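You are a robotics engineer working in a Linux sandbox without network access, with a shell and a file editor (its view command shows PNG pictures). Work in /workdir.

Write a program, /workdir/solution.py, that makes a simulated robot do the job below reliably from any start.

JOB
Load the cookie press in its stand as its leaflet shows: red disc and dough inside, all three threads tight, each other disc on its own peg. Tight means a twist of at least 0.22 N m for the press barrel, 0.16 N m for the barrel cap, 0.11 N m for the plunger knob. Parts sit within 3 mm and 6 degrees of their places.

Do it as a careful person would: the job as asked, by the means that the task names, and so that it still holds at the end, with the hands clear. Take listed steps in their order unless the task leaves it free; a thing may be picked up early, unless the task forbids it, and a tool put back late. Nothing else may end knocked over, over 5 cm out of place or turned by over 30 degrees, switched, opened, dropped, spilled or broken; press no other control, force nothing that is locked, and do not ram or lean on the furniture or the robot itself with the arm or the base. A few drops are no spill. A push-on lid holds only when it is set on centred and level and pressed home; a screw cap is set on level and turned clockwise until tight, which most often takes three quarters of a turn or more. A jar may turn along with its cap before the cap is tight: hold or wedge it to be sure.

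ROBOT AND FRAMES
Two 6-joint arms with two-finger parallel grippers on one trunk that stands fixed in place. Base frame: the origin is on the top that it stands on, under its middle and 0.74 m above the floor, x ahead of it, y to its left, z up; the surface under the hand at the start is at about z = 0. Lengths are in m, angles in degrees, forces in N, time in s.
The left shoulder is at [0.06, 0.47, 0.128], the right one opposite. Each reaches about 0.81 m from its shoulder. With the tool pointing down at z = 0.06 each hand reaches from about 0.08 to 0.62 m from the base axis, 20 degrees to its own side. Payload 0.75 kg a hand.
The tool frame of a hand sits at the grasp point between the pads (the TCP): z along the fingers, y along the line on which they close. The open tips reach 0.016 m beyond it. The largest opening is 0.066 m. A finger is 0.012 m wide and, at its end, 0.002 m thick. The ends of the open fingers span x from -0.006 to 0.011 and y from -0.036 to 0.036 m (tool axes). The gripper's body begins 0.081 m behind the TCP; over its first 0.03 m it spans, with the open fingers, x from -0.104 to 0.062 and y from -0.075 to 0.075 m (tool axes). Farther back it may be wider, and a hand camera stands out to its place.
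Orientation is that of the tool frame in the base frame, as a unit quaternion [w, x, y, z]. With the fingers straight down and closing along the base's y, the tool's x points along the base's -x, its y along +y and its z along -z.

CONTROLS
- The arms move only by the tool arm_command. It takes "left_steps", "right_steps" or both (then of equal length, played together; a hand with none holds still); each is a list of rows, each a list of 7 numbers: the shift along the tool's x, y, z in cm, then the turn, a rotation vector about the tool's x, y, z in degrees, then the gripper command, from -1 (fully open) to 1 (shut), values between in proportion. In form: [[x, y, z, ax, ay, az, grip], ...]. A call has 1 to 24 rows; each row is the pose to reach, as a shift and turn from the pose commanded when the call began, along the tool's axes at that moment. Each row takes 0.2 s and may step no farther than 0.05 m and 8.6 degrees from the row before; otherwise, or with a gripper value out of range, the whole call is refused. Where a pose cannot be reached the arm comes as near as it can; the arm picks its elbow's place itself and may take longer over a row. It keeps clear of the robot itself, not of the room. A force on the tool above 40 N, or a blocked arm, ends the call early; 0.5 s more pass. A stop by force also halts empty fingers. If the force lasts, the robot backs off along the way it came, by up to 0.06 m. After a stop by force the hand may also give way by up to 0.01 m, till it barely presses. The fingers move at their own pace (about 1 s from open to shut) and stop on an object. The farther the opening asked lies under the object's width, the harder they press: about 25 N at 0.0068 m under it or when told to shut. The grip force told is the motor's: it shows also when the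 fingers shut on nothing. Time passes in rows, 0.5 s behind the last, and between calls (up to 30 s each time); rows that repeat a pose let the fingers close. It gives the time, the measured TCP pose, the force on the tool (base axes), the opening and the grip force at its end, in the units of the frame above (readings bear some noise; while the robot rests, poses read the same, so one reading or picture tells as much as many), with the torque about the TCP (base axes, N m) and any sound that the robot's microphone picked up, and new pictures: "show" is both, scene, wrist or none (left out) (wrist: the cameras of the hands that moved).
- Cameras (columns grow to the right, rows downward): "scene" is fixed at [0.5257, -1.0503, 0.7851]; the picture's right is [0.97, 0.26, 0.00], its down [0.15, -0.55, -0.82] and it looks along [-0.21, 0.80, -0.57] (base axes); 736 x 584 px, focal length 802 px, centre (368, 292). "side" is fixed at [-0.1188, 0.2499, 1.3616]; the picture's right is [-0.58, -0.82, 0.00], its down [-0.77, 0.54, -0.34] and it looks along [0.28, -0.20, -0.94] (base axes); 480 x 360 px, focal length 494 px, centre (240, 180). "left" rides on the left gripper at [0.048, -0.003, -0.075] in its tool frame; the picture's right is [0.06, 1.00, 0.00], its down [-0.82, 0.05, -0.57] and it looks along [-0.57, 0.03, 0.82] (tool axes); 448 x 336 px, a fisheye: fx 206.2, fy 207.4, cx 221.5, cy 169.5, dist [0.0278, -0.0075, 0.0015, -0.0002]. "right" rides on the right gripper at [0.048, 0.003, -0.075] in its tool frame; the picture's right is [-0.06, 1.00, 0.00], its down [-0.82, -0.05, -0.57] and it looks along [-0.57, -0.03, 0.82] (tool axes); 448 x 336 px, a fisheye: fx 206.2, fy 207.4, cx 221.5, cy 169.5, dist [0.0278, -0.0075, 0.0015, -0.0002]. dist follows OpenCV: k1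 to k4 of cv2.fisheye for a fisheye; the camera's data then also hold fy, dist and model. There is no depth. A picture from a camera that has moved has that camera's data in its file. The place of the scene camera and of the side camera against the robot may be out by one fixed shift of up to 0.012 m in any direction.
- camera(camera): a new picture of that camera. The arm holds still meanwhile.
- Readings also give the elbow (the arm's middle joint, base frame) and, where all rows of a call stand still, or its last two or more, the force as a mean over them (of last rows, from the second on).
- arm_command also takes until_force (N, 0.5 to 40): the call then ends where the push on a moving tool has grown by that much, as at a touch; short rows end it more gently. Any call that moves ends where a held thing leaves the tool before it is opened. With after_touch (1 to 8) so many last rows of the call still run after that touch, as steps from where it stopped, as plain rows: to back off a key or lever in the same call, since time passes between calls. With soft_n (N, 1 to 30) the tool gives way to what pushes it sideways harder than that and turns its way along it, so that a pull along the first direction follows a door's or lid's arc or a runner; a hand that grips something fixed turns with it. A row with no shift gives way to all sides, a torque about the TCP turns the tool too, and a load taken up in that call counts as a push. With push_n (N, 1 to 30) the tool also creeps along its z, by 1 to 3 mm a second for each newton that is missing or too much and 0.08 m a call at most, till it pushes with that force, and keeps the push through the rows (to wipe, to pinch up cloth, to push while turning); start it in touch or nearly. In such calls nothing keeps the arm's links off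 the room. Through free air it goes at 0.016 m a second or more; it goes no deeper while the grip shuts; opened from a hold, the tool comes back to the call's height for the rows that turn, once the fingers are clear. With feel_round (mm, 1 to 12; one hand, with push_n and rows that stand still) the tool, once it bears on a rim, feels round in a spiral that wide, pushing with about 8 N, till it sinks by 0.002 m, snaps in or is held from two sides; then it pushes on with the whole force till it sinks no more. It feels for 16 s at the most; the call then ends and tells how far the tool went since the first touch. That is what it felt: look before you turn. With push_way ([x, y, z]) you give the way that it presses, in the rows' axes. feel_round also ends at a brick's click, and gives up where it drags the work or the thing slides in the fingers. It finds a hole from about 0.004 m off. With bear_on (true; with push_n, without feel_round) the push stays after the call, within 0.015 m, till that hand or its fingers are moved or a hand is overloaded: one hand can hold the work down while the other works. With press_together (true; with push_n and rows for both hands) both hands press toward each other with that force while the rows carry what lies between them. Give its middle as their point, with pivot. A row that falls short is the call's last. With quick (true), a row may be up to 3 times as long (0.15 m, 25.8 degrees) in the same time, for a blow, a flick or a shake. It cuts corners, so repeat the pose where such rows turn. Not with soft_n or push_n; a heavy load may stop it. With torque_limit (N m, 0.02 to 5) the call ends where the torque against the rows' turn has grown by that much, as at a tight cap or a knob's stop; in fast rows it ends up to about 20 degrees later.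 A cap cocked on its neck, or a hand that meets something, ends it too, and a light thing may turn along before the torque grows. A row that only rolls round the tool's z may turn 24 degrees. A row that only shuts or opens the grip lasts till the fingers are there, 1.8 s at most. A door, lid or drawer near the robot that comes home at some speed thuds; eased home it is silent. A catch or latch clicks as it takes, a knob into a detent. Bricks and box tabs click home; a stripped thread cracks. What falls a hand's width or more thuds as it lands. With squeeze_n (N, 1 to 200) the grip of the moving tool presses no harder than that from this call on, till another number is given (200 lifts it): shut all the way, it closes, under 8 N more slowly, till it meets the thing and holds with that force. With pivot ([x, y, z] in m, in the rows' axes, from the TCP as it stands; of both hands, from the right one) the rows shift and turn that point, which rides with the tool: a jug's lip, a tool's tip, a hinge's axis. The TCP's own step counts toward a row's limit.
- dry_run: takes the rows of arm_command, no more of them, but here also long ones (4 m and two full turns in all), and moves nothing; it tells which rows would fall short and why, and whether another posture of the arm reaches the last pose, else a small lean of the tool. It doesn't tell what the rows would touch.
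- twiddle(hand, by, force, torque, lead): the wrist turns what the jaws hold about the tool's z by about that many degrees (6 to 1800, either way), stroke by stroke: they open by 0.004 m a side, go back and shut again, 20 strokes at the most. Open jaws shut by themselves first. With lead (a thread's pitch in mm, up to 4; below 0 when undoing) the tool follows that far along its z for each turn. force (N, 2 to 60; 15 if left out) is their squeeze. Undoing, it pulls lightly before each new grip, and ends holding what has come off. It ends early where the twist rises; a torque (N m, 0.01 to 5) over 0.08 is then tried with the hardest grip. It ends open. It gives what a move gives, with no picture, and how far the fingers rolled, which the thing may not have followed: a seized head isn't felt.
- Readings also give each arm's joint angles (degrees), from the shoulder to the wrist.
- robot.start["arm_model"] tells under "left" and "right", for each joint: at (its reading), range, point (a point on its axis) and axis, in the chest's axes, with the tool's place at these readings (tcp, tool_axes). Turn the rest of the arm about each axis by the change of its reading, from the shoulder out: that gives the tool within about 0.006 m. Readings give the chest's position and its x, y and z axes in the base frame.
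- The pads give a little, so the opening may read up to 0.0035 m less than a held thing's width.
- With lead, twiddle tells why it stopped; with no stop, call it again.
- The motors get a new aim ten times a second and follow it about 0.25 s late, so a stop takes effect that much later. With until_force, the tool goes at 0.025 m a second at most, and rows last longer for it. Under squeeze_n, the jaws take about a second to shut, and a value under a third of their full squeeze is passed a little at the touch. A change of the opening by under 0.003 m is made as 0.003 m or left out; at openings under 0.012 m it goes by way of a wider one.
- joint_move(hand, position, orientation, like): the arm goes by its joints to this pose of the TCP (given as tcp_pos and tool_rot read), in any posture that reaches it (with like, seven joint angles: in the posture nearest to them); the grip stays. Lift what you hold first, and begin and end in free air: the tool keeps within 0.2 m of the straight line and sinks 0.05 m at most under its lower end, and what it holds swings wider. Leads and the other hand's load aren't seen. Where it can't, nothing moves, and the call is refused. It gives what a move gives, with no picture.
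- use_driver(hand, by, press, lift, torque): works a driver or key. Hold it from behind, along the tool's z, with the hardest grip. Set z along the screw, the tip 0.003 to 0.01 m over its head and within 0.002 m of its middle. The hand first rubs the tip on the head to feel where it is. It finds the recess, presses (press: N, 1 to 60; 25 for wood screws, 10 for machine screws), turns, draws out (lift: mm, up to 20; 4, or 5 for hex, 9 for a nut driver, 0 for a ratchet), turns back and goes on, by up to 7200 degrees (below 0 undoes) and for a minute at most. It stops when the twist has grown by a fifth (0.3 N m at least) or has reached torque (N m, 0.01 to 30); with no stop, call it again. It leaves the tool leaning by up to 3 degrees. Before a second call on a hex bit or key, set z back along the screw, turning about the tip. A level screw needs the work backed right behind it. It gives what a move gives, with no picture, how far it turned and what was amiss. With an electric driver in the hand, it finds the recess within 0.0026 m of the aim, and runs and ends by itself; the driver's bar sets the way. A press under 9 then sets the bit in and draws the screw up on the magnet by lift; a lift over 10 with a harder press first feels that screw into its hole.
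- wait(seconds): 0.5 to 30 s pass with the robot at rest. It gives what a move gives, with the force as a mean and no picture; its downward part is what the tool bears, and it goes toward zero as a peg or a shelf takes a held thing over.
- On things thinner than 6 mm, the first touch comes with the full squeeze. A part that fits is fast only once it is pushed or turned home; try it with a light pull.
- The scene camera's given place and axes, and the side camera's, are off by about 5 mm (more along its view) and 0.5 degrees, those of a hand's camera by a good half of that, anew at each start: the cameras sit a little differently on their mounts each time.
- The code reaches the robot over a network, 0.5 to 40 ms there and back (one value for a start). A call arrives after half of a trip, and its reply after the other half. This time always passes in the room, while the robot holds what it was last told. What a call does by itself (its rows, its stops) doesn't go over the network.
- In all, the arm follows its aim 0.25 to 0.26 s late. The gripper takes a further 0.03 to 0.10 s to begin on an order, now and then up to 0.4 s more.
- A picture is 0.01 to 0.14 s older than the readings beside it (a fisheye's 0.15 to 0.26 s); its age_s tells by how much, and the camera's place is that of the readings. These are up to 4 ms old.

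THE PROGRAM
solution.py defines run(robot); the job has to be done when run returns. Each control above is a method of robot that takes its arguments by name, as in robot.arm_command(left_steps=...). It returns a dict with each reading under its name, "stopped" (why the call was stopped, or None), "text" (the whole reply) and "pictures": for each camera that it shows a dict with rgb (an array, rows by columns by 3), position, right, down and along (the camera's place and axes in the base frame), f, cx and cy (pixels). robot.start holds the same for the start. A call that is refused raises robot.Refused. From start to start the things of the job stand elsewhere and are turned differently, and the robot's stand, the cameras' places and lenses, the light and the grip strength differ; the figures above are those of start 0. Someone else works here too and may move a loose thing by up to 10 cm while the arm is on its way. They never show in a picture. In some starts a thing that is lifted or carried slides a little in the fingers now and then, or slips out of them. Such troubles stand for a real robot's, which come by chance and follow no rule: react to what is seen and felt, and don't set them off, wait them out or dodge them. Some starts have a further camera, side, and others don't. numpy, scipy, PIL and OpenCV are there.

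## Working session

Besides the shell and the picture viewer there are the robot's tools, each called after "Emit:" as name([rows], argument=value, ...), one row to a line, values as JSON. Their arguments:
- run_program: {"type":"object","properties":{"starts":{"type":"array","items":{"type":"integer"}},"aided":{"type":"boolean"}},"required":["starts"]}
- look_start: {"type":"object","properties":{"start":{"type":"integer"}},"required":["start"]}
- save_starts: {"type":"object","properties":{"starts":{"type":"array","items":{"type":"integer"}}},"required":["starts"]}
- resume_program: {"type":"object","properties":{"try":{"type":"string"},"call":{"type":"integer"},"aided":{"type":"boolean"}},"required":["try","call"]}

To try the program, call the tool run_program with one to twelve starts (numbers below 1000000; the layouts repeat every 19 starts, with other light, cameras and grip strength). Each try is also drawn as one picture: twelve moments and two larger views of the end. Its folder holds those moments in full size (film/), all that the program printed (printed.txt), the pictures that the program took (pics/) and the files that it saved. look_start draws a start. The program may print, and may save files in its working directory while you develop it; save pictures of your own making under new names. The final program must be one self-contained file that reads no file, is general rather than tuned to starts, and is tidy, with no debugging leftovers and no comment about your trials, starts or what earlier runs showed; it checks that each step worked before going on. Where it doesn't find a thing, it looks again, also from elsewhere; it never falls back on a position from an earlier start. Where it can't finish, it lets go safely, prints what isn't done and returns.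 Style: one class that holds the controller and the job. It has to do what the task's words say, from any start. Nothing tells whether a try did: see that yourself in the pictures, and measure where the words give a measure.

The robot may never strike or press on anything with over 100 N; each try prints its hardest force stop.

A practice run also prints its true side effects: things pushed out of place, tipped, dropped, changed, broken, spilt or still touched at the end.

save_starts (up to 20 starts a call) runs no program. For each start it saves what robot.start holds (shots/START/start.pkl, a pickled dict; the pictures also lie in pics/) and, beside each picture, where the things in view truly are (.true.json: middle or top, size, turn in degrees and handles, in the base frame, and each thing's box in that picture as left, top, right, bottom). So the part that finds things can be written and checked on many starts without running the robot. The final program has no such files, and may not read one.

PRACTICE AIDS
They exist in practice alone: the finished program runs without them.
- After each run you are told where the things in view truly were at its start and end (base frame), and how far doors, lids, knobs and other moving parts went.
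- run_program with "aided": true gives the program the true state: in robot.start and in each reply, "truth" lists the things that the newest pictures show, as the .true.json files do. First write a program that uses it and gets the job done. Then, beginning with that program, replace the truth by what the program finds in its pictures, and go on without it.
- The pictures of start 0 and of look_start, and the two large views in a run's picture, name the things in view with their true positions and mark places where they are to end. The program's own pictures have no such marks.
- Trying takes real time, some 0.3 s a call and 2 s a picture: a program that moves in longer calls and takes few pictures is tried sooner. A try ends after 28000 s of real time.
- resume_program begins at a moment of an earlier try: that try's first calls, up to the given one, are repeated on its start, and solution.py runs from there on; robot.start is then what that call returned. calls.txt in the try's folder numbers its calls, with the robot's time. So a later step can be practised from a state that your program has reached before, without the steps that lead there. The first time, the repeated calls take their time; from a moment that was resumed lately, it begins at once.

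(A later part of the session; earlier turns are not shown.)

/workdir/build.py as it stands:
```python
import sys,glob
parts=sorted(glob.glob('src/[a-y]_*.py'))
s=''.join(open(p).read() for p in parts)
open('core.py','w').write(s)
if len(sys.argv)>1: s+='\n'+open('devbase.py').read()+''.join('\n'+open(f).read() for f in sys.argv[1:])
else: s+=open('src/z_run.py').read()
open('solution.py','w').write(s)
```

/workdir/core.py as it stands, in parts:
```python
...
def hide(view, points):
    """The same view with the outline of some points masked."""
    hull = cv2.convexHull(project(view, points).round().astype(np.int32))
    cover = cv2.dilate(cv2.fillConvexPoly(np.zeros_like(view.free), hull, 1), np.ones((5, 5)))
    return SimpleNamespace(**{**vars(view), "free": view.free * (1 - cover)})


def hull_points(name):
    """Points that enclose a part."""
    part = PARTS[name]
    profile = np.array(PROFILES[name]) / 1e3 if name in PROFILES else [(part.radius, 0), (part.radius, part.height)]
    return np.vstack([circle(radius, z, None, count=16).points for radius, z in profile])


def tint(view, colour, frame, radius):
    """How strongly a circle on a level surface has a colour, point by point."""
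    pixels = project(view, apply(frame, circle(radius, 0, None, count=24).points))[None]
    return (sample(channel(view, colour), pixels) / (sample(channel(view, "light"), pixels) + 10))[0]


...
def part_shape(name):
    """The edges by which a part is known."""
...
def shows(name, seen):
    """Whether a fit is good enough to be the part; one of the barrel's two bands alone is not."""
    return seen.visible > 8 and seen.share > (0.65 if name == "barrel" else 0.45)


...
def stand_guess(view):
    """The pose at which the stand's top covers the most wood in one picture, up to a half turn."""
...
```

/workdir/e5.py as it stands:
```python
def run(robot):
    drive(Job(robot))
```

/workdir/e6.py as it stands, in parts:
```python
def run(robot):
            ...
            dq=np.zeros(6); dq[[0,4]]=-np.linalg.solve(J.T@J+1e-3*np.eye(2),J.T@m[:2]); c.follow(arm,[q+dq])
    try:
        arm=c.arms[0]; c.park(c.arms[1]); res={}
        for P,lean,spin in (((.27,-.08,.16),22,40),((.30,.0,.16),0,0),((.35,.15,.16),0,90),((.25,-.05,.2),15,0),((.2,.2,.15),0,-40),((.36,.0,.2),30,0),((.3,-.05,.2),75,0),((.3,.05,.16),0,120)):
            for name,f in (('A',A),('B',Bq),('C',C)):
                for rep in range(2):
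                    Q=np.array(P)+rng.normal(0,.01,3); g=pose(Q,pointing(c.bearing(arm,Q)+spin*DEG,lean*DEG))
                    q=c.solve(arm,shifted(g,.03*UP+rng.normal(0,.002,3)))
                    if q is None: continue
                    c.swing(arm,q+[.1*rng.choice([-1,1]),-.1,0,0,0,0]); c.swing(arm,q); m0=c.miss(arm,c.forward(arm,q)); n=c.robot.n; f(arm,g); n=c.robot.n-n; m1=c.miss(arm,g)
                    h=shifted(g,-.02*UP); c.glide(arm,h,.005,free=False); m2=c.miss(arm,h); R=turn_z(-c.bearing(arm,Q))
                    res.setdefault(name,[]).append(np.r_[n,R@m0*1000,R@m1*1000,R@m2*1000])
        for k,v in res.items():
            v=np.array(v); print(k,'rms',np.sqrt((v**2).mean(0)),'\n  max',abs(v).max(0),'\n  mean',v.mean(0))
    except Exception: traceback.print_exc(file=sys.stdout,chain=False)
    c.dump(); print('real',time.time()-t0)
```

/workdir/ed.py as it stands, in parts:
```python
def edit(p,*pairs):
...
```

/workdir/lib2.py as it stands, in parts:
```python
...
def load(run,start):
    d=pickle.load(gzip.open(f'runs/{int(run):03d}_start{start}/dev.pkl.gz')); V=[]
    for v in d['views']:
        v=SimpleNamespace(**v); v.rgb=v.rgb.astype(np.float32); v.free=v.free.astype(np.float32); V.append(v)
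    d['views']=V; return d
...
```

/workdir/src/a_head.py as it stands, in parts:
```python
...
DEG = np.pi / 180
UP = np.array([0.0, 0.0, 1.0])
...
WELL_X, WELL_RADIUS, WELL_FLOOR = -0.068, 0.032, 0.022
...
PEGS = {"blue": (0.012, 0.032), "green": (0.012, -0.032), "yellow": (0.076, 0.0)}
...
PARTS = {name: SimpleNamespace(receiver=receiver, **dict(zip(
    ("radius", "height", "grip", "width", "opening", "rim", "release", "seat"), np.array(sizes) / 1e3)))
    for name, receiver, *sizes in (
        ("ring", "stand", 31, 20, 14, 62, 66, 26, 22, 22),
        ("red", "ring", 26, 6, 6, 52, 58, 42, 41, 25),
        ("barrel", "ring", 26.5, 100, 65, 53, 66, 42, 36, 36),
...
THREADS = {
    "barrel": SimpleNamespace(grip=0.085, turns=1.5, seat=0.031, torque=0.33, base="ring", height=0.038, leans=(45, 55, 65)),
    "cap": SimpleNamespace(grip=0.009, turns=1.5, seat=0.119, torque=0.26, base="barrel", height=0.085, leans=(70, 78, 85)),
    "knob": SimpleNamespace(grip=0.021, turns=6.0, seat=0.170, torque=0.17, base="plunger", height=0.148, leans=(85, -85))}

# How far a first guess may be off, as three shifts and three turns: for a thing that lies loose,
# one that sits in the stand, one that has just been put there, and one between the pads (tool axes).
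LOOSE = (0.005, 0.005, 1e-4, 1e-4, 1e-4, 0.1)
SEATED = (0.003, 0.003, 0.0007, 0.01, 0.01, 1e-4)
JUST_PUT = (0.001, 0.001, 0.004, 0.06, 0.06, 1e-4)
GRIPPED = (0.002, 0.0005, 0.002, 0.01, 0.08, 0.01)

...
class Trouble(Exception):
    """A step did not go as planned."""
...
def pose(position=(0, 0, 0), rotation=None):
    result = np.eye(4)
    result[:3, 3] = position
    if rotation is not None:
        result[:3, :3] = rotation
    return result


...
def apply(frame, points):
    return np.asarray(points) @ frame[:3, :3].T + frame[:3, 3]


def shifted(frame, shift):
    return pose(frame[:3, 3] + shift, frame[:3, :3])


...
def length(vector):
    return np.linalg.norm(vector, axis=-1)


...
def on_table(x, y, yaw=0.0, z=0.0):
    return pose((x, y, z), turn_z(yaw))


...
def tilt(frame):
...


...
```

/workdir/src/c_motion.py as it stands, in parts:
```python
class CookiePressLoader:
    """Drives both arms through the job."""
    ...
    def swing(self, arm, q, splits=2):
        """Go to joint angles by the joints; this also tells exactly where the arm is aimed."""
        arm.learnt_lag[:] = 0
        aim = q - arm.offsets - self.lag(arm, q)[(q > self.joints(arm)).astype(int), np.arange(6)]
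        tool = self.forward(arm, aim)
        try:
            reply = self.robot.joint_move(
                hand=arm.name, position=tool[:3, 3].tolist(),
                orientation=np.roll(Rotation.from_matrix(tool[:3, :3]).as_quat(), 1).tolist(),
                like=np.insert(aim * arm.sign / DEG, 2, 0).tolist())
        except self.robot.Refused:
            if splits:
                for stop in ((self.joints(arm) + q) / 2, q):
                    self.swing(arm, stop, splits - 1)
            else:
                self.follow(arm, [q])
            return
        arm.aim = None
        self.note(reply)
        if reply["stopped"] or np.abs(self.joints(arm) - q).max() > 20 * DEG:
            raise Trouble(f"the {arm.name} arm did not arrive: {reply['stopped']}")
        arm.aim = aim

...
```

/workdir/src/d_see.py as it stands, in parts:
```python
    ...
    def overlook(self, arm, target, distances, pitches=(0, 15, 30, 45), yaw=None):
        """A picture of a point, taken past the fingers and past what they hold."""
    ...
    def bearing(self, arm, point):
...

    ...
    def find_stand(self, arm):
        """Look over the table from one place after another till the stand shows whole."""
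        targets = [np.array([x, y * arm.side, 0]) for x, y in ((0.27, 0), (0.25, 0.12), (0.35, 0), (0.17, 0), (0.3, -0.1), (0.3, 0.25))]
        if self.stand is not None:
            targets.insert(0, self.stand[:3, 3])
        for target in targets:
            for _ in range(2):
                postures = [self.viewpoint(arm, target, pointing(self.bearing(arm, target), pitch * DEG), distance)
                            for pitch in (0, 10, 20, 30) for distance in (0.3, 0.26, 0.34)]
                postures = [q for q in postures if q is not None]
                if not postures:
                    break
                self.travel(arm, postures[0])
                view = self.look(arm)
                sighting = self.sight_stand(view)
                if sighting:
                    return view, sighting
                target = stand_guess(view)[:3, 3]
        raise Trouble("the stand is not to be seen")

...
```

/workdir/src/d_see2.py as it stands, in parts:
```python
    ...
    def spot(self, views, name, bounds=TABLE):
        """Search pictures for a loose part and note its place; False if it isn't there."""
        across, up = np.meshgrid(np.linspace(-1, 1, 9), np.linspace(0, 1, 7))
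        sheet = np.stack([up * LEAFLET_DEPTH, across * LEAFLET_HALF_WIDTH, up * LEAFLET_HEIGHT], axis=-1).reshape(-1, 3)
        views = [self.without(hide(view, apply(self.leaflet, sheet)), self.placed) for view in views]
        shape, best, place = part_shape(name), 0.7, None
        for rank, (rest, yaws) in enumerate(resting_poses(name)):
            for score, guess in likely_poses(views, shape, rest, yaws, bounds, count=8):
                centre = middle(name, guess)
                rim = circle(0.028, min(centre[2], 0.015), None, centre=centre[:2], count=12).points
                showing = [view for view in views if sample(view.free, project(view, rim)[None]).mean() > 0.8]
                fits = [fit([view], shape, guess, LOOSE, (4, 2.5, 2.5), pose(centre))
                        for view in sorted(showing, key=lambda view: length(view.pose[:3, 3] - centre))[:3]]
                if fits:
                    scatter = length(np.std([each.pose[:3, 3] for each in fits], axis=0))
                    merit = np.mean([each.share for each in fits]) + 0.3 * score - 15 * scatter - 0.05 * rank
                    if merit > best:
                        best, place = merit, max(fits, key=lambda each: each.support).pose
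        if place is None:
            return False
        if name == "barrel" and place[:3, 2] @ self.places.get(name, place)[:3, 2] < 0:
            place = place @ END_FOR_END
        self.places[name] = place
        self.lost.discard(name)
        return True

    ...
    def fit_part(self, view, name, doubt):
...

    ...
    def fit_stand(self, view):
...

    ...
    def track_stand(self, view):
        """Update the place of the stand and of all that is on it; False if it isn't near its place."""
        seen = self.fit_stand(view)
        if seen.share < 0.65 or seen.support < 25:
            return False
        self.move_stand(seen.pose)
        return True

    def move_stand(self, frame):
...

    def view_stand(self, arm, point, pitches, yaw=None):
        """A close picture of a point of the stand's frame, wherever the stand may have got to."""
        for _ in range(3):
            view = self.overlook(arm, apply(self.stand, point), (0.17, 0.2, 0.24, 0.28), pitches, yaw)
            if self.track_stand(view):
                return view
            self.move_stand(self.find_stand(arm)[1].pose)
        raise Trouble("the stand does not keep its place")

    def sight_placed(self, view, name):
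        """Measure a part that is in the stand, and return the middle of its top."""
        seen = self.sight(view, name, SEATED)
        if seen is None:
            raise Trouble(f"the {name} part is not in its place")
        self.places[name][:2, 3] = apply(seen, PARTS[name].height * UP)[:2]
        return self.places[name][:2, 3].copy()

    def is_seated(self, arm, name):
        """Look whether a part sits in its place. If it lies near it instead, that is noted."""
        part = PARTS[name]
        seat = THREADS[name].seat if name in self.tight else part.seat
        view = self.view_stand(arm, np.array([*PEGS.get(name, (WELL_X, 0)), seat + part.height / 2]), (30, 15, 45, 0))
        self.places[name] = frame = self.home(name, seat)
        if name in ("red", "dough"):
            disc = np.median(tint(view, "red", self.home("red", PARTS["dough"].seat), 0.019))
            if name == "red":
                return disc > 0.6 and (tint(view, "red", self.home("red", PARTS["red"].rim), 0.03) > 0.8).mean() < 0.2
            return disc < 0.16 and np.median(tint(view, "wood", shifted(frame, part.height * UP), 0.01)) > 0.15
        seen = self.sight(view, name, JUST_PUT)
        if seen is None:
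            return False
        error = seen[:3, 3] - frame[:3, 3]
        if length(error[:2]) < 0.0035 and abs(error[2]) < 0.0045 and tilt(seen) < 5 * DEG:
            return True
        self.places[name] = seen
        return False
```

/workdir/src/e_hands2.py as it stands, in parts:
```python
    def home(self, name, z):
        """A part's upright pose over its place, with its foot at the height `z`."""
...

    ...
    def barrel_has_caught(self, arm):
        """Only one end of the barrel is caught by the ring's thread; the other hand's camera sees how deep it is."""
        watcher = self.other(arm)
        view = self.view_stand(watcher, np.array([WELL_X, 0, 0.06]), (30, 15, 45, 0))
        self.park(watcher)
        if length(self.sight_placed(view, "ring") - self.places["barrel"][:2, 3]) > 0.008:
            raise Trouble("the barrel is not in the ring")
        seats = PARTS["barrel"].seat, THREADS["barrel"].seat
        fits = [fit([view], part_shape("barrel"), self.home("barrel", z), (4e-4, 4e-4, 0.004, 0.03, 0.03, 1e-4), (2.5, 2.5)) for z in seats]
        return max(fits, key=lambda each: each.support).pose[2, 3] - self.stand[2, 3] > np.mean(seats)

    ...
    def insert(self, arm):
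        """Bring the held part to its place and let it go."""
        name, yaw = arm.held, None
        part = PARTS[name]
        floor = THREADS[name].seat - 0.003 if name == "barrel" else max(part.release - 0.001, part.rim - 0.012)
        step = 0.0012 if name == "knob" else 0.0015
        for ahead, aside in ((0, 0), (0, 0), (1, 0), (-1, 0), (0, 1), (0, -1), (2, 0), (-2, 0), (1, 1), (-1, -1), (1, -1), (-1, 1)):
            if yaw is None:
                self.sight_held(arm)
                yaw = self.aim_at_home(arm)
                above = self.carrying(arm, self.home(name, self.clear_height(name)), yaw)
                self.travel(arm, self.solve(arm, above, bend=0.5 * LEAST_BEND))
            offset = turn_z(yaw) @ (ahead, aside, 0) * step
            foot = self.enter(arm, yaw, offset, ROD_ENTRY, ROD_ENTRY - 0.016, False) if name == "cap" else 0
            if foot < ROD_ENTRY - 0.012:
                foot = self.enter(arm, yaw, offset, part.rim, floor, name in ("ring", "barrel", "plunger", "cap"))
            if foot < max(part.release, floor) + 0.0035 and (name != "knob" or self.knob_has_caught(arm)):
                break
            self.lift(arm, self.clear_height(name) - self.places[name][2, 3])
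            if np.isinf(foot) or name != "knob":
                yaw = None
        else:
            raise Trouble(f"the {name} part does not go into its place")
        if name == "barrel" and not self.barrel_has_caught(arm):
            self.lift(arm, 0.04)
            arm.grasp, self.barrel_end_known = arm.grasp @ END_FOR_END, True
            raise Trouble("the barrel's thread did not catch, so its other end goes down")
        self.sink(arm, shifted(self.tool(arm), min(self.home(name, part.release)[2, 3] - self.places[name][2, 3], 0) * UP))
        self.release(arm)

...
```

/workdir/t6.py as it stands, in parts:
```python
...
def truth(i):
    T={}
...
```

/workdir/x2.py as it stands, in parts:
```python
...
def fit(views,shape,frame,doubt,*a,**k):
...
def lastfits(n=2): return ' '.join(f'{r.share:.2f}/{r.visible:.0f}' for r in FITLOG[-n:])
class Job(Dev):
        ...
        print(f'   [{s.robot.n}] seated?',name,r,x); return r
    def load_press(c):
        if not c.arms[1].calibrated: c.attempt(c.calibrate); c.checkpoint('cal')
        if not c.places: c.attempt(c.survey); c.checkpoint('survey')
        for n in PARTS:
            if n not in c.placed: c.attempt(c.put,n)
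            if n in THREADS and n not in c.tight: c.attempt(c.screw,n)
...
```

```bash
cd /workdir && cat > p1.py <<'EOF'
from ed import edit
edit('src/a_head.py',
('''# How far a first guess may be off, as three shifts and three turns: for a thing that lies loose,
# one that sits in the stand, one that has just been put there, and one between the pads (tool axes).
''','''# How far a first guess may be off, as three shifts and three turns: for a thing that lies loose, one
# that sits in the stand, one just put there that is upright or cocked, and one between the pads (tool axes).
'''),
('JUST_PUT = (0.001, 0.001, 0.004, 0.06, 0.06, 1e-4)\n','UPRIGHT = (0.001, 0.001, 0.004, 0.005, 0.005, 1e-4)\nCOCKED = (0.001, 0.001, 0.004, 0.06, 0.06, 1e-4)\n'))
edit('src/d_see2.py',
('shape, best, place = part_shape(name), 0.7, None','shape, best, place = part_shape(name), 0.65, None'),
('''        if seen.share < 0.65 or seen.support < 25:
''','''        if seen.share < 0.65 or seen.support < 15:
'''),
(('    def view_stand(','    def sight_placed('),'''    def search_stand(self, arm):
        """Look from farther off for a stand that has been moved, with all that is on it."""
        before = self.stand
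        for shift in 0.08 * np.array([(0, 0, 0), (1, 0, 0), (-1, 0, 0), (0, 1, 0), (0, -1, 0)]):
            with suppress(Trouble):
                view = self.overlook(arm, before[:3, 3] + shift, (0.33, 0.3, 0.27), (0, 10, 20, 30, 40))
                guess, best, found = stand_guess(view), 0.65, before
                for each in (guess, guess @ on_table(0, 0, np.pi)):
                    self.move_stand(each)
                    seen = self.fit_stand(view)
                    merit = seen.share + 0.05 * each[:3, 0] @ before[:3, 0]
                    if seen.support > 35 and merit > best:
                        best, found = merit, seen.pose
                self.move_stand(found)
                if found is not before:
                    return
        raise Trouble("the stand is not to be seen")

    def view_stand(self, arm, point, pitches, yaw=None):
        """A close picture of a point of the stand's frame, wherever the stand may have got to."""
        for distance in (0.17, 0.2, 0.23):
            view = self.overlook(arm, apply(self.stand, point), distance + np.array([0, 0.03, 0.07, 0.11]), pitches, yaw)
            if self.track_stand(view):
                return view
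            self.search_stand(arm)
        raise Trouble("the stand does not keep its place")

'''),
(('    def is_seated(',None),'''    def is_seated(self, arm, name):
        """Look whether a part sits in its place, in doubt from a second side. If it lies near it instead, that is noted."""
        part = PARTS[name]
        seat = THREADS[name].seat if name in self.tight else part.seat
        point = np.array([*PEGS.get(name, (WELL_X, 0)), seat + part.height / 2])
        for aside in (0, 50 * DEG * arm.side):
            view = self.view_stand(arm, point, (30, 15, 45, 0), self.bearing(arm, apply(self.stand, point)) + aside)
            self.places[name] = self.home(name, seat)
            if self.shows_seated(view, name):
                return True
        return False

    def shows_seated(self, view, name):
        frame = self.places[name]
        if name in ("red", "dough"):
            disc = np.median(tint(view, "red", self.home("red", PARTS["dough"].seat), 0.019))
            if name == "red":
                return disc > 0.6 and (tint(view, "red", self.home("red", PARTS["red"].rim), 0.03) > 0.8).mean() < 0.2
            return disc < 0.16 and np.median(tint(view, "wood", shifted(frame, PARTS[name].height * UP), 0.01)) > 0.15
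        upright, cocked = (self.fit_part(view, name, doubt) for doubt in (UPRIGHT, COCKED))
        seen = upright if upright.support > 0.85 * cocked.support else cocked
        if not shows(name, seen):
            return False
        error = (seen.pose - frame)[:3, 3]
        if length(error[:2]) < 0.0035 and abs(error[2]) < 0.0045 and tilt(seen.pose) < 5 * DEG:
            return True
        self.places[name] = seen.pose
        return False
'''))
edit('src/d_see.py',
('''        if self.stand is not None:
            targets.insert(0, self.stand[:3, 3])
''','''        if self.stand is not None:
            targets.insert(0, self.stand[:3, 3])
'''))
edit('src/e_hands2.py',
('''        if length(self.sight_placed(view, "ring") - self.places["barrel"][:2, 3]) > 0.008:
''','''        past = hide(view, apply(shifted(self.places["barrel"], 0.014 * UP), hull_points("barrel")))
        if length(self.sight_placed(past, "ring") - self.places["barrel"][:2, 3]) > 0.008:
'''),
('''            if foot < max(part.release, floor) + 0.0035 and (name''','''            if foot < max(part.release + 0.0035, (part.rim + floor) / 2) and (name'''))
edit('src/c_motion.py',
('''        arm.learnt_lag[:] = 0
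        aim = q''','''        if q is None:
            raise Trouble(f"the {arm.name} arm's goal is out of its reach")
        arm.learnt_lag[:] = 0
        aim = q'''))
edit('x2.py',
(('    def is_seated(','    def load_press('),'''    def shows_seated(s,v,name):
        F=s.places[name]; r=super().shows_seated(v,name); x=''; s.views[-1]['tag']=name; s.views[-1]['seen']=s.places[name]
        if name in('red','dough'): x=[round(float(np.median(a)),2) for a in (tint(v,'red',s.home('red',.031),.019),tint(v,'red',s.home('red',.042),.03),tint(v,'wood',s.home('red',.091),.01))]
        else: x=' '.join(f"{f.share:.2f}/{f.visible:.0f}{((f.pose-F)[:3,3]*1e3).round(1)}t{tilt(f.pose)/DEG:.1f}" for f in (max(FITLOG[-4:-2],key=lambda e:e.support),max(FITLOG[-2:],key=lambda e:e.support)))
        print(f'   [{s.robot.n}] seated?',name,r,x); return r
    def search_stand(s,arm):
        print(f'   [{s.robot.n}] search_stand'); super().search_stand(arm); print('   found',lastfits(2))
'''))
EOF
python3 p1.py && python3 build.py x2.py e5.py && cat > t44.py <<'EOF'
from lib2 import *
# barrel_has_caught offline
for run,start in ((54,9),(54,7)):
    d=load(run,start); L=open(f'runs/{run:03d}_start{start}/log.txt').read().split('\n')
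    for l in L:
        if 'caught?' in l:
            n=int(l.split(']')[0].split('[')[1]); v=[v for v in d['views'] if v.n<=n][-1]
            c=CookiePressLoader.__new__(CookiePressLoader); c.places={k:x.copy() for k,x in v.places.items()}; c.placed=['ring','red']; c.stand=v.stand
            c.track_stand(v)
            for lift in (None,0.010,0.014,0.02):
                past=v if lift is None else hide(v, apply(shifted(c.places["barrel"], lift * UP), hull_points("barrel")))
                keep=c.places['ring'].copy(); f=c.fit_part(past,'ring',SEATED); c.places['ring'][:2,3]=apply(f.pose,0.02*UP)[:2]
                fits = [fit([v], part_shape("barrel"), c.home("barrel", z), (4e-4, 4e-4, 0.004, 0.03, 0.03, 1e-4), (2.5, 2.5)) for z in (.036,.031)]
                print(start,n,lift,f'{f.share:.2f}/{f.visible:.0f}',((c.places['ring']-c.places['barrel'])[:2,3]*1e3).round(1),round((f.pose[2,3]-c.stand[2,3])*1e3,1),[(round(x.share,2),round(float(x.pose[2,3]-c.stand[2,3])*1e3,1)) for x in fits],v.truth['press barrel']['foot_top_z'])
                c.places['ring']=keep
EOF
python3 t44.py
```

```text
9 404 None 0.60/156 [-1.1 -2. ] 21.8 [(np.float64(0.44), 28.4), (np.float64(1.0), 31.4)] [0.031, 0.131]
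9 404 0.01 0.79/33 [-1.3 -2. ] 22.2 [(np.float64(0.51), 28.6), (np.float64(1.0), 31.5)] [0.031, 0.131]
9 404 0.014 0.82/46 [-1.4 -2. ] 22.3 [(np.float64(0.5), 28.7), (np.float64(1.0), 31.5)] [0.031, 0.131]
9 404 0.02 0.75/60 [-1.4 -1.9] 22.3 [(np.float64(0.5), 28.7), (np.float64(1.0), 31.6)] [0.031, 0.131]
9 461 None 0.62/156 [-1.2 -3.7] 22.0 [(np.float64(1.0), 37.3), (np.float64(0.2), 33.0)] [0.035, 0.136]
9 461 0.01 0.92/49 [-1.1 -3.5] 22.4 [(np.float64(1.0), 36.9), (np.float64(0.21), 32.7)] [0.035, 0.136]
9 461 0.014 0.87/58 [-1.2 -3.6] 22.5 [(np.float64(1.0), 37.2), (np.float64(0.2), 32.9)] [0.035, 0.136]
9 461 0.02 0.82/68 [-1.3 -3.7] 22.6 [(np.float64(1.0), 37.3), (np.float64(0.2), 33.2)] [0.035, 0.136]
7 252 None 0.49/155 [-0.7 -2.5] 22.0 [(np.float64(1.0), 37.1), (np.float64(0.39), 37.9)] [0.035, 0.136]
7 252 0.01 0.96/25 [-0.3 -2.5] 22.0 [(np.float64(1.0), 36.7), (np.float64(0.49), 38.2)] [0.035, 0.136]
7 252 0.014 0.73/48 [-0.5 -2.4] 22.2 [(np.float64(1.0), 36.8), (np.float64(0.5), 38.2)] [0.035, 0.136]
7 252 0.02 0.75/58 [-0.5 -2.3] 22.2 [(np.float64(1.0), 36.7), (np.float64(0.55), 38.4)] [0.035, 0.136]
```

```bash
cd /workdir && sed -i 's/shifted(self.places\["barrel"\], 0.014 \* UP)/shifted(self.places["barrel"], 0.012 * UP)/' src/e_hands2.py && python3 build.py x2.py e5.py && python3 -m pyflakes core.py 2>/dev/null; python3 -c "import ast;ast.parse(open('solution.py').read())"
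```

```text
(no output)
```

Emit:
run_program(starts=[8,11,6,16], aided=true)

```text
start 8: the program ran to its end; ended at 809 s after 747 calls; force stops 0; side effects: none; picture: runs/055_start8/film.png
truly, at the start (base frame, m): press stand middle [0.392, -0.106, 0.028], turned 175.0 degrees; nose ring middle [0.457, 0.223, 0.01], turned -145.0 degrees; blue disc middle [0.205, -0.253, 0.016], turned -87.0 degrees; red disc middle [0.279, -0.249, 0.016], turned -87.0 degrees; green disc middle [0.353, -0.245, 0.016], turned -87.0 degrees; yellow disc middle [0.427, -0.24, 0.016], turned -87.0 degrees; chilled dough log middle [0.282, 0.306, 0.034], turned -88.0 degrees; press plunger middle [0.341, 0.054, 0.045], turned -178.0 degrees; press barrel middle [0.207, 0.002, 0.026], turned 57.0 degrees; barrel cap middle [0.355, 0.133, 0.009], turned -100.0 degrees; plunger knob middle [0.132, 0.119, 0.016], turned -107.0 degrees; ribbed drainer middle [0.316, -0.247, 0.007], turned -87.0 degrees; white saucer middle [0.282, 0.306, 0.007], turned -88.0 degrees; press leaflet middle [0.634, 0.02, 0.133], turned -90.0 degrees; cake pillar middle [0.357, -0.53, 0.05], turned -90.0 degrees; sugar bee middle [0.305, -0.53, 0.038], turned 0.0 degrees
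truly, at the end (base frame, m): press stand middle [0.393, -0.107, 0.028], turned 174.0 degrees; nose ring middle [0.461, -0.114, 0.032], turned 58.0 degrees; blue disc middle [0.205, -0.253, 0.016], turned -87.0 degrees; red disc middle [0.46, -0.112, 0.037], turned -71.0 degrees; green disc middle [0.353, -0.245, 0.016], turned -87.0 degrees; yellow disc middle [0.427, -0.24, 0.016], turned -87.0 degrees; chilled dough log middle [0.282, 0.306, 0.034], turned -88.0 degrees; press plunger middle [0.341, 0.054, 0.045], turned -178.0 degrees; press barrel middle [0.207, 0.002, 0.026], turned 57.0 degrees; barrel cap middle [0.355, 0.133, 0.009], turned -100.0 degrees; plunger knob middle [0.132, 0.119, 0.016], turned -107.0 degrees; sugar bee middle [0.305, -0.53, 0.038], turned 0.0 degrees; sugar bee middle [0.253, -0.53, 0.038], turned 0.0 degrees; cake pillar middle [0.357, -0.53, 0.05], turned -90.0 degrees; sugar bee middle [0.305, -0.585, 0.038], turned 0.0 degrees; sugar bee middle [0.253, -0.585, 0.038], turned 0.0 degrees
Trying again: the barrel part could not be picked up.
Trying again: the barrel part could not be picked up.
Trying again: the barrel part could not be picked up.
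Trying again: the barrel part could not be picked up.
Trying again: the barrel part could not be picked up.
Trying again: the barrel part could not be picked up.
Trying again: the barrel part could not be picked up.
Giving up: the barrel part could not be picked up.
Not done: place the barrel part, place the dough part, place the plunger part, place the cap part, place the knob part, place the blue part, place the
  TRUTH ring [-0.4 -0.1] z22 t0 y58 | red [ 0.8 -2. ] z22 t24 y-71
real 788 calls 747 t 808.9

start 11: the program ran to its end; ended at 3016 s after 2484 calls; force stops 0; side effects: none; picture: runs/055_start11/film.png
truly, at the start (base frame, m): press stand middle [0.291, -0.025, 0.028], turned -90.0 degrees; nose ring middle [0.11, 0.094, 0.01], turned 129.0 degrees; blue disc middle [0.331, -0.27, 0.016], turned -86.0 degrees; red disc middle [0.405, -0.265, 0.016], turned -86.0 degrees; green disc middle [0.479, -0.259, 0.016], turned -86.0 degrees; yellow disc middle [0.553, -0.254, 0.016], turned -86.0 degrees; chilled dough log middle [0.177, 0.259, 0.034], turned -91.0 degrees; press plunger middle [0.417, 0.217, 0.045], turned -175.0 degrees; press barrel middle [0.58, 0.308, 0.026], turned -4.0 degrees; barrel cap middle [0.446, 0.101, 0.009], turned -70.0 degrees; plunger knob middle [0.443, -0.114, 0.016], turned 74.0 degrees; cake pillar middle [0.357, -0.64, 0.05], turned -90.0 degrees; sugar bee middle [0.305, -0.64, 0.038], turned 0.0 degrees; sugar bee middle [0.253, -0.64, 0.038], turned 0.0 degrees; cake pillar middle [0.357, -0.585, 0.05], turned -90.0 degrees; sugar bee middle [0.305, -0.585, 0.038], turned 0.0 degrees
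truly, at the end (base frame, m): press stand middle [0.302, -0.015, 0.028], turned -92.0 degrees; nose ring middle [0.305, 0.054, 0.032], turned 110.0 degrees; blue disc middle [0.331, -0.27, 0.016], turned -86.0 degrees; red disc middle [0.306, 0.054, 0.028], turned -99.0 degrees; green disc middle [0.479, -0.259, 0.016], turned -86.0 degrees; yellow disc middle [0.553, -0.254, 0.016], turned -86.0 degrees; chilled dough log middle [0.304, 0.056, 0.061], turned 25.0 degrees; press plunger middle [0.304, 0.054, 0.136], turned -29.0 degrees; press barrel middle [0.305, 0.054, 0.081], turned -107.0 degrees; barrel cap middle [0.305, 0.054, 0.128], turned 70.0 degrees; plunger knob middle [0.304, 0.054, 0.185], turned -91.0 degrees; sugar bee middle [0.253, -0.53, 0.038], turned 0.0 degrees; sugar bee middle [0.305, -0.53, 0.038], turned 0.0 degrees; cake pillar middle [0.357, -0.53, 0.05], turned -90.0 degrees; sugar bee middle [0.253, -0.585, 0.038], turned 0.0 degrees; sugar bee middle [0.305, -0.585, 0.038], turned 0.0 degrees
REFUSED joint_move it found no way there; nothing moved {'position': [0.291, 0.055, 0.226], 'like': [61.568, -5.884, 0.0, 129.224, 4.331, -21.301, -2.
Trying again: the barrel's thread did not catch, so its other end goes down.
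REFUSED joint_move it found no way there; nothing moved {'position': [0.308, 0.194, 0.227], 'like': [41.747, -5.292, 0.0, 97.911, 12.178, 76.736, 126.
REFUSED joint_move it found no way there; nothing moved {'position': [0.334, 0.101, 0.201], 'like': [51.636, -5.356, 0.0, 113.124, 8.674, 26.983, 61.8
REFUSED joint_move it found no way there; nothing moved {'position': [0.289, 0.053, 0.226], 'like': [62.082, -5.769, 0.0, 128.947, 5.955, -21.029, -3.
Trying again: the knob part does not come tight.
Trying again: the knob part does not come tight.
Trying again: the knob part does not come tight.
Trying again: the knob part does not come tight.
Trying again: the knob part does not come tight.
Trying again: the knob part does not come tight.
Trying again: the knob part does not come tight.
  TRUTH ring [-1.1  0.6] z22 t0 y110 | red [-1.1  1.6] z25 t0 y-99 | barrel [-1.1  0.6] z31 t0 y-107 | dough [-3.  -0.5] z31 t0 y25 | plunger [-1.  -0.4] z91 t0 y-29 | cap [-1.1  0.6] z119 t0 y70 | knob [-1.  -0.4] z169 t0 y-91
real 6215 calls 2480 t 3015.5

start 6: the program ran to its end; ended at 3213 s after 2598 calls; force stops 0; side effects: none; picture: runs/055_start6/film.png
truly, at the start (base frame, m): press stand middle [0.321, -0.058, 0.028], turned 16.0 degrees; nose ring middle [0.04, 0.137, 0.01], turned 18.0 degrees; blue disc middle [0.088, -0.23, 0.016], turned -97.0 degrees; red disc middle [0.161, -0.239, 0.016], turned -97.0 degrees; green disc middle [0.235, -0.248, 0.016], turned -97.0 degrees; yellow disc middle [0.308, -0.256, 0.016], turned -97.0 degrees; chilled dough log middle [0.241, 0.235, 0.034], turned -85.0 degrees; press plunger middle [0.418, 0.242, 0.045], turned -28.0 degrees; press barrel middle [0.222, 0.378, 0.026], turned -125.0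 degrees; barrel cap middle [0.381, 0.114, 0.009], turned -34.0 degrees; plunger knob middle [0.113, -0.035, 0.016], turned -75.0 degrees; white saucer middle [0.241, 0.235, 0.007], turned -85.0 degrees; ribbed drainer middle [0.198, -0.243, 0.007], turned -97.0 degrees; press leaflet middle [0.576, -0.017, 0.133], turned -90.0 degrees
truly, at the end (base frame, m): press stand middle [0.322, -0.057, 0.028], turned 15.0 degrees; nose ring middle [0.256, -0.075, 0.032], turned -8.0 degrees; blue disc middle [0.088, -0.23, 0.016], turned -97.0 degrees; red disc middle [0.256, -0.076, 0.028], turned -108.0 degrees; green disc middle [0.235, -0.248, 0.016], turned -97.0 degrees; yellow disc middle [0.308, -0.256, 0.016], turned -97.0 degrees; chilled dough log middle [0.256, -0.073, 0.061], turned 96.0 degrees; press plunger middle [0.255, -0.074, 0.136], turned 0.0 degrees; press barrel middle [0.256, -0.075, 0.081], turned 20.0 degrees; barrel cap middle [0.256, -0.075, 0.128], turned 63.0 degrees; plunger knob middle [0.255, -0.074, 0.185], turned -30.0 degrees; cake pillar middle [0.307, -0.58, 0.05], turned -90.0 degrees; sugar bee middle [0.255, -0.58, 0.038], turned 0.0 degrees; sugar bee middle [0.203, -0.58, 0.038], turned 0.0 degrees; cake pillar middle [0.307, -0.635, 0.05], turned -90.0 degrees; sugar bee middle [0.255, -0.635, 0.038], turned 0.0 degrees
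REFUSED joint_move it found no way there; nothing moved {'position': [0.261, -0.064, 0.23], 'like': [67.027, 13.095, 0.0, 112.024, -11.829, -34.537, 6
Trying again: the barrel's thread did not catch, so its other end goes down.
REFUSED joint_move it found no way there; nothing moved {'position': [0.202, 0.062, 0.259], 'like': [70.461, 15.885, 0.0, 62.912, 0.67, 101.58, 69.208
REFUSED joint_move it found no way there; nothing moved {'position': [0.274, -0.051, 0.22], 'like': [68.896, 13.211, 0.0, 85.355, -5.539, 36.9, 38.179
REFUSED joint_move it found no way there; nothing moved {'position': [0.255, -0.088, 0.216], 'like': [64.325, -13.74, 0.0, 137.421, 8.97, -18.935, -3.
Trying again: the left hand cannot bring the dough part to its place.
Trying again: the knob part does not come tight.
Trying again: the knob part does not come tight.
Trying again: the knob part does not come tight.
Trying again: the knob part does not come tight.
Trying again: the knob part does not come tight.
Trying again: the knob part does not come tight.
  TRUTH ring [-0.4 -0.3] z22 t0 y-8 | red [-0.7 -1.3] z25 t0 y-108 | barrel [-0.4 -0.3] z31 t0 y20 | dough [0.1 1.6] z31 t0 y96 | plunger [-1.1  0.9] z91 t0 y0 | cap [-0.4 -0.3] z119 t0 y63 | knob [-1.1  0.9] z169 t0 y-30
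real 7078 calls 2594 t 3212.8

start 16: the program ran to its end; ended at 700 s after 546 calls; force stops 0; side effects: none; picture: runs/055_start16/film.png
truly, at the start (base frame, m): press stand middle [0.21, -0.078, 0.028], turned 27.0 degrees; nose ring middle [0.162, 0.102, 0.01], turned 164.0 degrees; blue disc middle [0.124, -0.266, 0.016], turned -94.0 degrees; red disc middle [0.198, -0.271, 0.016], turned -94.0 degrees; green disc middle [0.272, -0.277, 0.016], turned -94.0 degrees; yellow disc middle [0.345, -0.282, 0.016], turned -94.0 degrees; chilled dough log middle [0.243, 0.25, 0.034], turned -110.0 degrees; press plunger middle [0.378, 0.404, 0.045], turned -1.0 degrees; press barrel middle [0.095, 0.29, 0.026], turned -85.0 degrees; barrel cap middle [0.391, 0.117, 0.009], turned 7.0 degrees; plunger knob middle [0.383, -0.092, 0.016], turned 169.0 degrees; press leaflet middle [0.572, -0.017, 0.133], turned -91.0 degrees; ribbed drainer middle [0.235, -0.274, 0.007], turned -94.0 degrees; white saucer middle [0.243, 0.25, 0.007], turned -110.0 degrees; cake pillar middle [0.307, -0.53, 0.05], turned -90.0 degrees; sugar bee middle [0.255, -0.53, 0.038], turned 0.0 degrees
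truly, at the end (base frame, m): press stand middle [0.21, -0.077, 0.028], turned 27.0 degrees; nose ring middle [0.146, -0.107, 0.037], turned 152.0 degrees; blue disc middle [0.124, -0.266, 0.016], turned -94.0 degrees; red disc middle [0.146, -0.107, 0.032], turned -31.0 degrees; green disc middle [0.272, -0.277, 0.016], turned -94.0 degrees; yellow disc middle [0.345, -0.282, 0.016], turned -94.0 degrees; chilled dough log middle [0.243, 0.25, 0.034], turned -110.0 degrees; press plunger middle [0.378, 0.404, 0.045], turned -1.0 degrees; press barrel middle [0.137, 0.049, 0.026], turned 0.0 degrees; barrel cap middle [0.391, 0.117, 0.009], turned 7.0 degrees; plunger knob middle [0.383, -0.092, 0.016], turned 169.0 degrees; cake pillar middle [0.307, -0.53, 0.05], turned -90.0 degrees; sugar bee middle [0.255, -0.53, 0.038], turned 0.0 degrees; sugar bee middle [0.203, -0.53, 0.038], turned 0.0 degrees; cake pillar middle [0.307, -0.585, 0.05], turned -90.0 degrees; sugar bee middle [0.255, -0.585, 0.038], turned 0.0 degrees
Trying again: the ring part is not in its place.
Trying again: the ring part is not in its place.
Trying again: the ring part is not in its place.
Trying again: the ring part is not in its place.
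Trying again: the ring part is not in its place.
Trying again: the barrel part slipped from the fingers.
Trying again: the ring part is not in its place.
Giving up: the barrel part slipped from the fingers.
Not done: place the barrel part, place the dough part, place the plunger part, place the cap part, place the knob part, place the blue part, place the
  TRUTH ring [-2.6  2.3] z21 t9 y152 | red [-2.6  2.3] z24 t9 y-31
real 773 calls 546 t 700.5
```

```bash
cd /workdir && cut -c1-230 runs/055_start8/log.txt | head -60; echo ------; cut -c1-230 runs/055_start16/log.txt | head -70
```

```text
== checkpoint cal call 74 t=79.9
 survey missing [] ring:6 red:4 barrel:4 dough:6 plunger:5 cap:5 knob:4 blue:3 green:5 yellow:4
== checkpoint survey call 114 t=114.8
 plan ring 3.61 left lean 45
   [124] sight ring 0.78/154 0.78/154 err [-4.5 -0.1  0.2] tilt 0.0
   [127] sight ring 0.70/145 0.70/145 err [-4.6 -0.7  0.1] tilt 0.0
   [133] held ring 0.33/126 0.58/108 change [-0.7  1.   3.1] 0.7 err [-5.4  1.4 -1.4] foot 51.6 tilt 0.8 0 F [1.7, -2.8, -0.4]
   [138] stand True 1.00/117 err [-3.3  1.8  0.2] -0.3
   [144] held ring 0.23/130 0.33/112 change [ 0.4 -1.1 -0.2] 0.2 err [-2.6  2.8 -3. ] foot 36.0 tilt 0.1 1 F [0.4, -0.6, 0.7]
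   [144] moved? False 0.90/81 [-0.3  0.9 -0.4]
   [156] held ring 0.31/133 0.42/112 change [-0.1 -0.3 -1.7] 4.4 err [-3.5  3.1 -2.2] foot 25.8 tilt 5.4 5 F [1.9, -2.1, 0.3]
   [159] held ring 0.30/142 0.28/107 change [-0.8  0.1  1.9] 0.4 err [-2.5  2.1 -2.8] foot 49.2 tilt 5.5 5 F [0.0, 0.1, -2.7]
   [164] stand True 0.99/120 err [-3.1  1.8  0.4] -0.3
   [170] held ring 0.24/141 0.30/109 change [-0.3 -0.1  0.9] 0.2 err [-2.4  1.2 -3.2] foot 34.8 tilt 0.6 1 F [-1.1, 0.5, 0.2]
   [170] moved? False 0.91/77 [-0.5  1.  -0.6]
   [179] held ring 0.34/140 0.27/111 change [-0.5 -0.1 -0.2] 0.8 err [-2.2  0.3 -3. ] foot 19.0 tilt 0.6 0 F [4.3, -5.5, 2.3]
   [184] stand True 0.86/157 err [-3.8  2.3  0.1] 0.6
   [184] seated? ring True 0.87/154[-1.7  1.4  0. ]t0.2 0.87/154[-1.7  1.2 -0.1]t0.6
  TRUTH ring [ 0.7 -1. ] z22 t0 y58
== checkpoint ring call 185 t=234.4
 plan red 0.08 right lean 0
   [195] sight red 1.00/61 1.00/61 err [-2.6  1.1 -0.1] tilt 0.0
   [198] sight red 1.00/61 1.00/61 err [-2.5  1.1 -0.1] tilt 0.0
   [204] held red 1.00/61 1.00/53 change [-0.3 -1.2 -0.5] 2.0 err [-3.   1.7  0. ] foot 61.0 tilt 1.9 0 F [-0.4, 0.4, -2.8]
   [209] stand True 0.95/61 err [-3.8  1.8 -0.2] 0.5
   [209] sight ring 0.88/163 0.88/163 err [-5.1  2.3  0.3] tilt 0.3
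   [215] held red 0.88/163 1.00/53 change [ 0.3 -0.1  0.1] 0.9 err [-2.6  1.1 -0.3] foot 52.7 tilt 1.0 2 F [-0.2, 0.2, 0.5]
   [215] moved? False 0.94/80 [ 0.7 -0.6  0.8]
   [227] held red 0.94/80 0.98/53 change [-0.2  0.3 -0.1] 2.8 err [-2.9  1.8 -0.4] foot 41.6 tilt 2.3 1 F [-1.9, -2.7, 14.2]
   [232] stand True 0.87/84 err [-3.4  0.4  0.7] 0.5
   [232] seated? red True [1.15, 0.11, 0.08]
  TRUTH ring [-0.4 -0.1] z22 t0 y58 | red [ 0.8 -2. ] z22 t24 y-71
== checkpoint red call 233 t=291.5
 plan barrel 0.26 right lean 75
   [242] sight barrel 0.64/84 0.63/84 err None tilt None
 plan barrel 0.26 right lean 75
   [254] sight barrel 0.62/84 0.61/84 err None tilt None
 plan barrel 0.26 right lean 75
   [267] sight barrel 0.64/84 0.62/84 err None tilt None
 plan barrel 0.26 right lean 75
   [279] sight barrel 0.62/84 0.61/84 err None tilt None
 plan barrel 0.26 right lean 75
   [291] sight barrel 0.63/84 0.62/84 err None tilt None
Trying again: the barrel part could not be picked up.
 plan barrel 0.26 right lean 75
   [306] sight barrel 0.62/84 0.63/84 err None tilt None
 plan barrel 0.26 right lean 75
   [318] sight barrel 0.62/84 0.58/84 err None tilt None
 plan barrel 0.26 right lean 75
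   [330] sight barrel 0.62/84 0.60/84 err None tilt None
 plan barrel 0.26 right lean 75
   [345] sight barrel 0.54/84 0.62/84 err None tilt None
 plan barrel 0.26 right lean 75
   [357] sight barrel 0.61/84 0.60/84 err None tilt None
Trying again: the barrel part could not be picked up.
 plan barrel 0.26 right lean 75
   [371] sight barrel 0.63/84 0.61/84 err None tilt None
 plan barrel 0.26 right lean 75
   [384] sight barrel 0.58/84 0.63/84 err None tilt None
 plan barrel 0.26 right lean 75
------
== checkpoint cal call 66 t=70.6
 survey missing ['barrel'] ring:2 red:4 dough:4 plunger:10 cap:2 knob:2 blue:4 green:5 yellow:3
== checkpoint survey call 106 t=104.4
 plan ring 0.44 left lean 15
   [116] sight ring 0.01/180 0.02/180 err None tilt None
 plan ring 0.44 left lean 15
   [127] sight ring 0.87/180 0.87/180 err [1.5 1.1 0.2] tilt 0.0
   [130] sight ring 0.85/168 0.85/168 err [1.3 1.2 0.5] tilt 0.0
   [139] held ring 0.32/166 0.20/133 change [ 0.3  0.5 -0.3] 0.3 err [1.1 1.4 0.2] foot 54.2 tilt 0.3 0 F [-0.8, -0.7, -2.3]
   [144] stand True 0.95/87 err [-2.2  1.3  1. ] -0.6
   [150] held ring 0.35/163 0.15/123 change [-0.   0.1 -0. ] 0.2 err [-2.8  2.4  0.6] foot 38.6 tilt 0.3 0 F [0.7, 0.5, 1.1]
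   [150] moved? False 0.86/72 [ 0.4 -0.2 -0.5]
   [154] held ring 0.86/72 0.93/134 change [ 0.   0.1 -0.2] 0.2 err [-2.7  3.1  0.5] foot 22.5 tilt 0.3 0 F [-0.9, 3.9, 0.3]
   [159] stand True 0.80/181 err [-1.8  0.4  0.4] -0.8
   [159] seated? ring True 0.97/155[0.1 1.6 0.8]t0.2 0.97/155[0.1 1.5 0.7]t0.4
  TRUTH ring [ 0.  -1.3] z22 t0 y144
== checkpoint ring call 160 t=193.3
 plan red 0.18 right lean 0
   [171] sight red 0.97/61 0.98/61 err [-2.6  0.2 -0.1] tilt 0.0
   [174] sight red 0.88/65 0.88/65 err [-3.   0.3 -0.2] tilt 0.0
   [181] held red 0.88/65 1.00/51 change [-0.6  0.1  0.6] 2.2 err [-1.8  0.2 -0.7] foot 59.3 tilt 2.2 0 F [0.2, 0.8, -1.6]
   [185] stand True 0.95/74 err [-1.8  0.3  0.2] -0.8
   [185] sight ring 0.92/165 0.92/165 err [-0.8  1.   1.3] tilt 0.3
   [191] held red 0.92/165 0.98/52 change [0.9 0.2 0.9] 1.6 err [-2.9  0.4 -0.5] foot 52.5 tilt 1.7 2 F [0.2, 0.7, 1.3]
   [191] moved? False 0.93/108 [-0.8 -0.2  0.1]
   [198] held red 0.93/108 1.00/53 change [-0.   0.  -0.5] 0.6 err [-3.3  1.2 -1. ] foot 42.0 tilt 0.2 1 F [-1.9, -2.4, 16.3]
   [203] stand True 0.83/62 err [-2.3  0.6  0.6] -1.0
   [203] seated? red True [1.15, 0.15, 0.55]
  TRUTH ring [-2.6  2.3] z21 t9 y152 | red [-2.6  2.3] z24 t9 y-31
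== checkpoint red call 204 t=240.0
 survey missing ['barrel'] ring:5 red:4 dough:4 plunger:12 cap:2 knob:2 blue:3 green:6 yellow:4
 survey missing ['barrel'] ring:5 red:4 dough:7 plunger:7 cap:2 knob:2 blue:4 green:4 yellow:4
 survey missing [] ring:5 red:4 dough:4 plunger:7 cap:3 knob:3 blue:3 green:5 yellow:4 barrel:5
 plan barrel 0.4 left lean 75
   [334] sight barrel 1.00/84 1.00/84 err [4.1 2.5 0.5] tilt 90.0
   [337] sight barrel 1.00/84 1.00/84 err [4.  2.6 0.5] tilt 90.0
   [343] held barrel 1.00/84 0.95/76 change [0.2 0.6 0.2] 0.5 err [4.3 2.3 0.7] foot 100.3 tilt 90.7 90 F [-0.5, 0.1, -1.8]
   [348] stand True 0.84/69 err [-2.6  0.7  0.9] -1.1
   [348] sight ring 0.40/157 0.42/156 err None tilt None
Trying again: the ring part is not in its place.
 plan barrel 0.42 left lean 75
   [362] sight barrel 1.00/84 1.00/84 err [1.1 2.3 0.4] tilt 90.0
   [365] sight barrel 1.00/81 1.00/81 err [1.  2.1 0.3] tilt 90.0
   [371] held barrel 1.00/81 1.00/76 change [-0.1  0.5  0.8] 0.4 err [ 0.9  2.1 -0.1] foot 98.2 tilt 90.3 90 F [-0.2, -0.2, -1.9]
   [376] stand True 0.92/52 err [-1.5  0.6  0.4] -1.1
   [376] sight ring 0.41/158 0.39/156 err None tilt None
Trying again: the ring part is not in its place.
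 plan barrel 0.41 left lean 75
   [390] sight barrel 1.00/84 1.00/84 err [0.9 1.6 0.4] tilt 90.0
   [393] sight barrel 1.00/84 1.00/84 err [0.9 1.6 0.3] tilt 90.0
   [400] held barrel 1.00/84 0.96/76 change [1.  0.5 1.4] 0.5 err [ 0.6  2.2 -1. ] foot 99.4 tilt 90.4 90 F [0.4, -0.1, -2.4]
   [405] stand True 0.85/54 err [-1.4  0.5  0.1] -1.0
   [405] sight ring 0.41/158 0.41/157 err None tilt None
Trying again: the ring part is not in its place.
 plan barrel 0.41 left lean 75
   [421] sight barrel 1.00/84 1.00/84 err [0.8 1.5 0.4] tilt 90.0
   [424] sight barrel 1.00/83 1.00/83 err [0.7 1.4 0.2] tilt 90.0
   [430] held barrel 1.00/83 1.00/76 change [0.1 0.5 1. ] 0.2 err [ 0.3  1.2 -0.6] foot 98.5 tilt 90.1 90 F [-0.4, -0.3, -1.8]
   [435] stand True 0.88/52 err [-1.1  0.7  0.3] -1.0
   [435] sight ring 0.43/158 0.41/158 err None tilt None
Trying again: the ring part is not in its place.
 plan barrel 0.41 left lean 75
   [450] sight barrel 1.00/84 1.00/84 err [0.3 1.6 0.4] tilt 90.0
   [453] sight barrel 1.00/84 1.00/84 err [0.4 1.7 0.2] tilt 90.0
   [461] held barrel 1.00/84 0.97/73 change [-0.3  0.8  0.9] 0.4 err [ 1.2  2.  -0.7] foot 98.0 tilt 90.9 90 F [-0.1, -0.5, -2.2]
   [466] stand True 0.81/56 err [-1.2  0.7  0.2] -1.1
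   [466] sight ring 0.42/158 0.40/158 err None tilt None
Trying again: the ring part is not in its place.
 plan barrel 0.41 left lean 75
   [480] sight barrel 1.00/84 1.00/84 err [0.3 1.5 0.4] tilt 90.0
```

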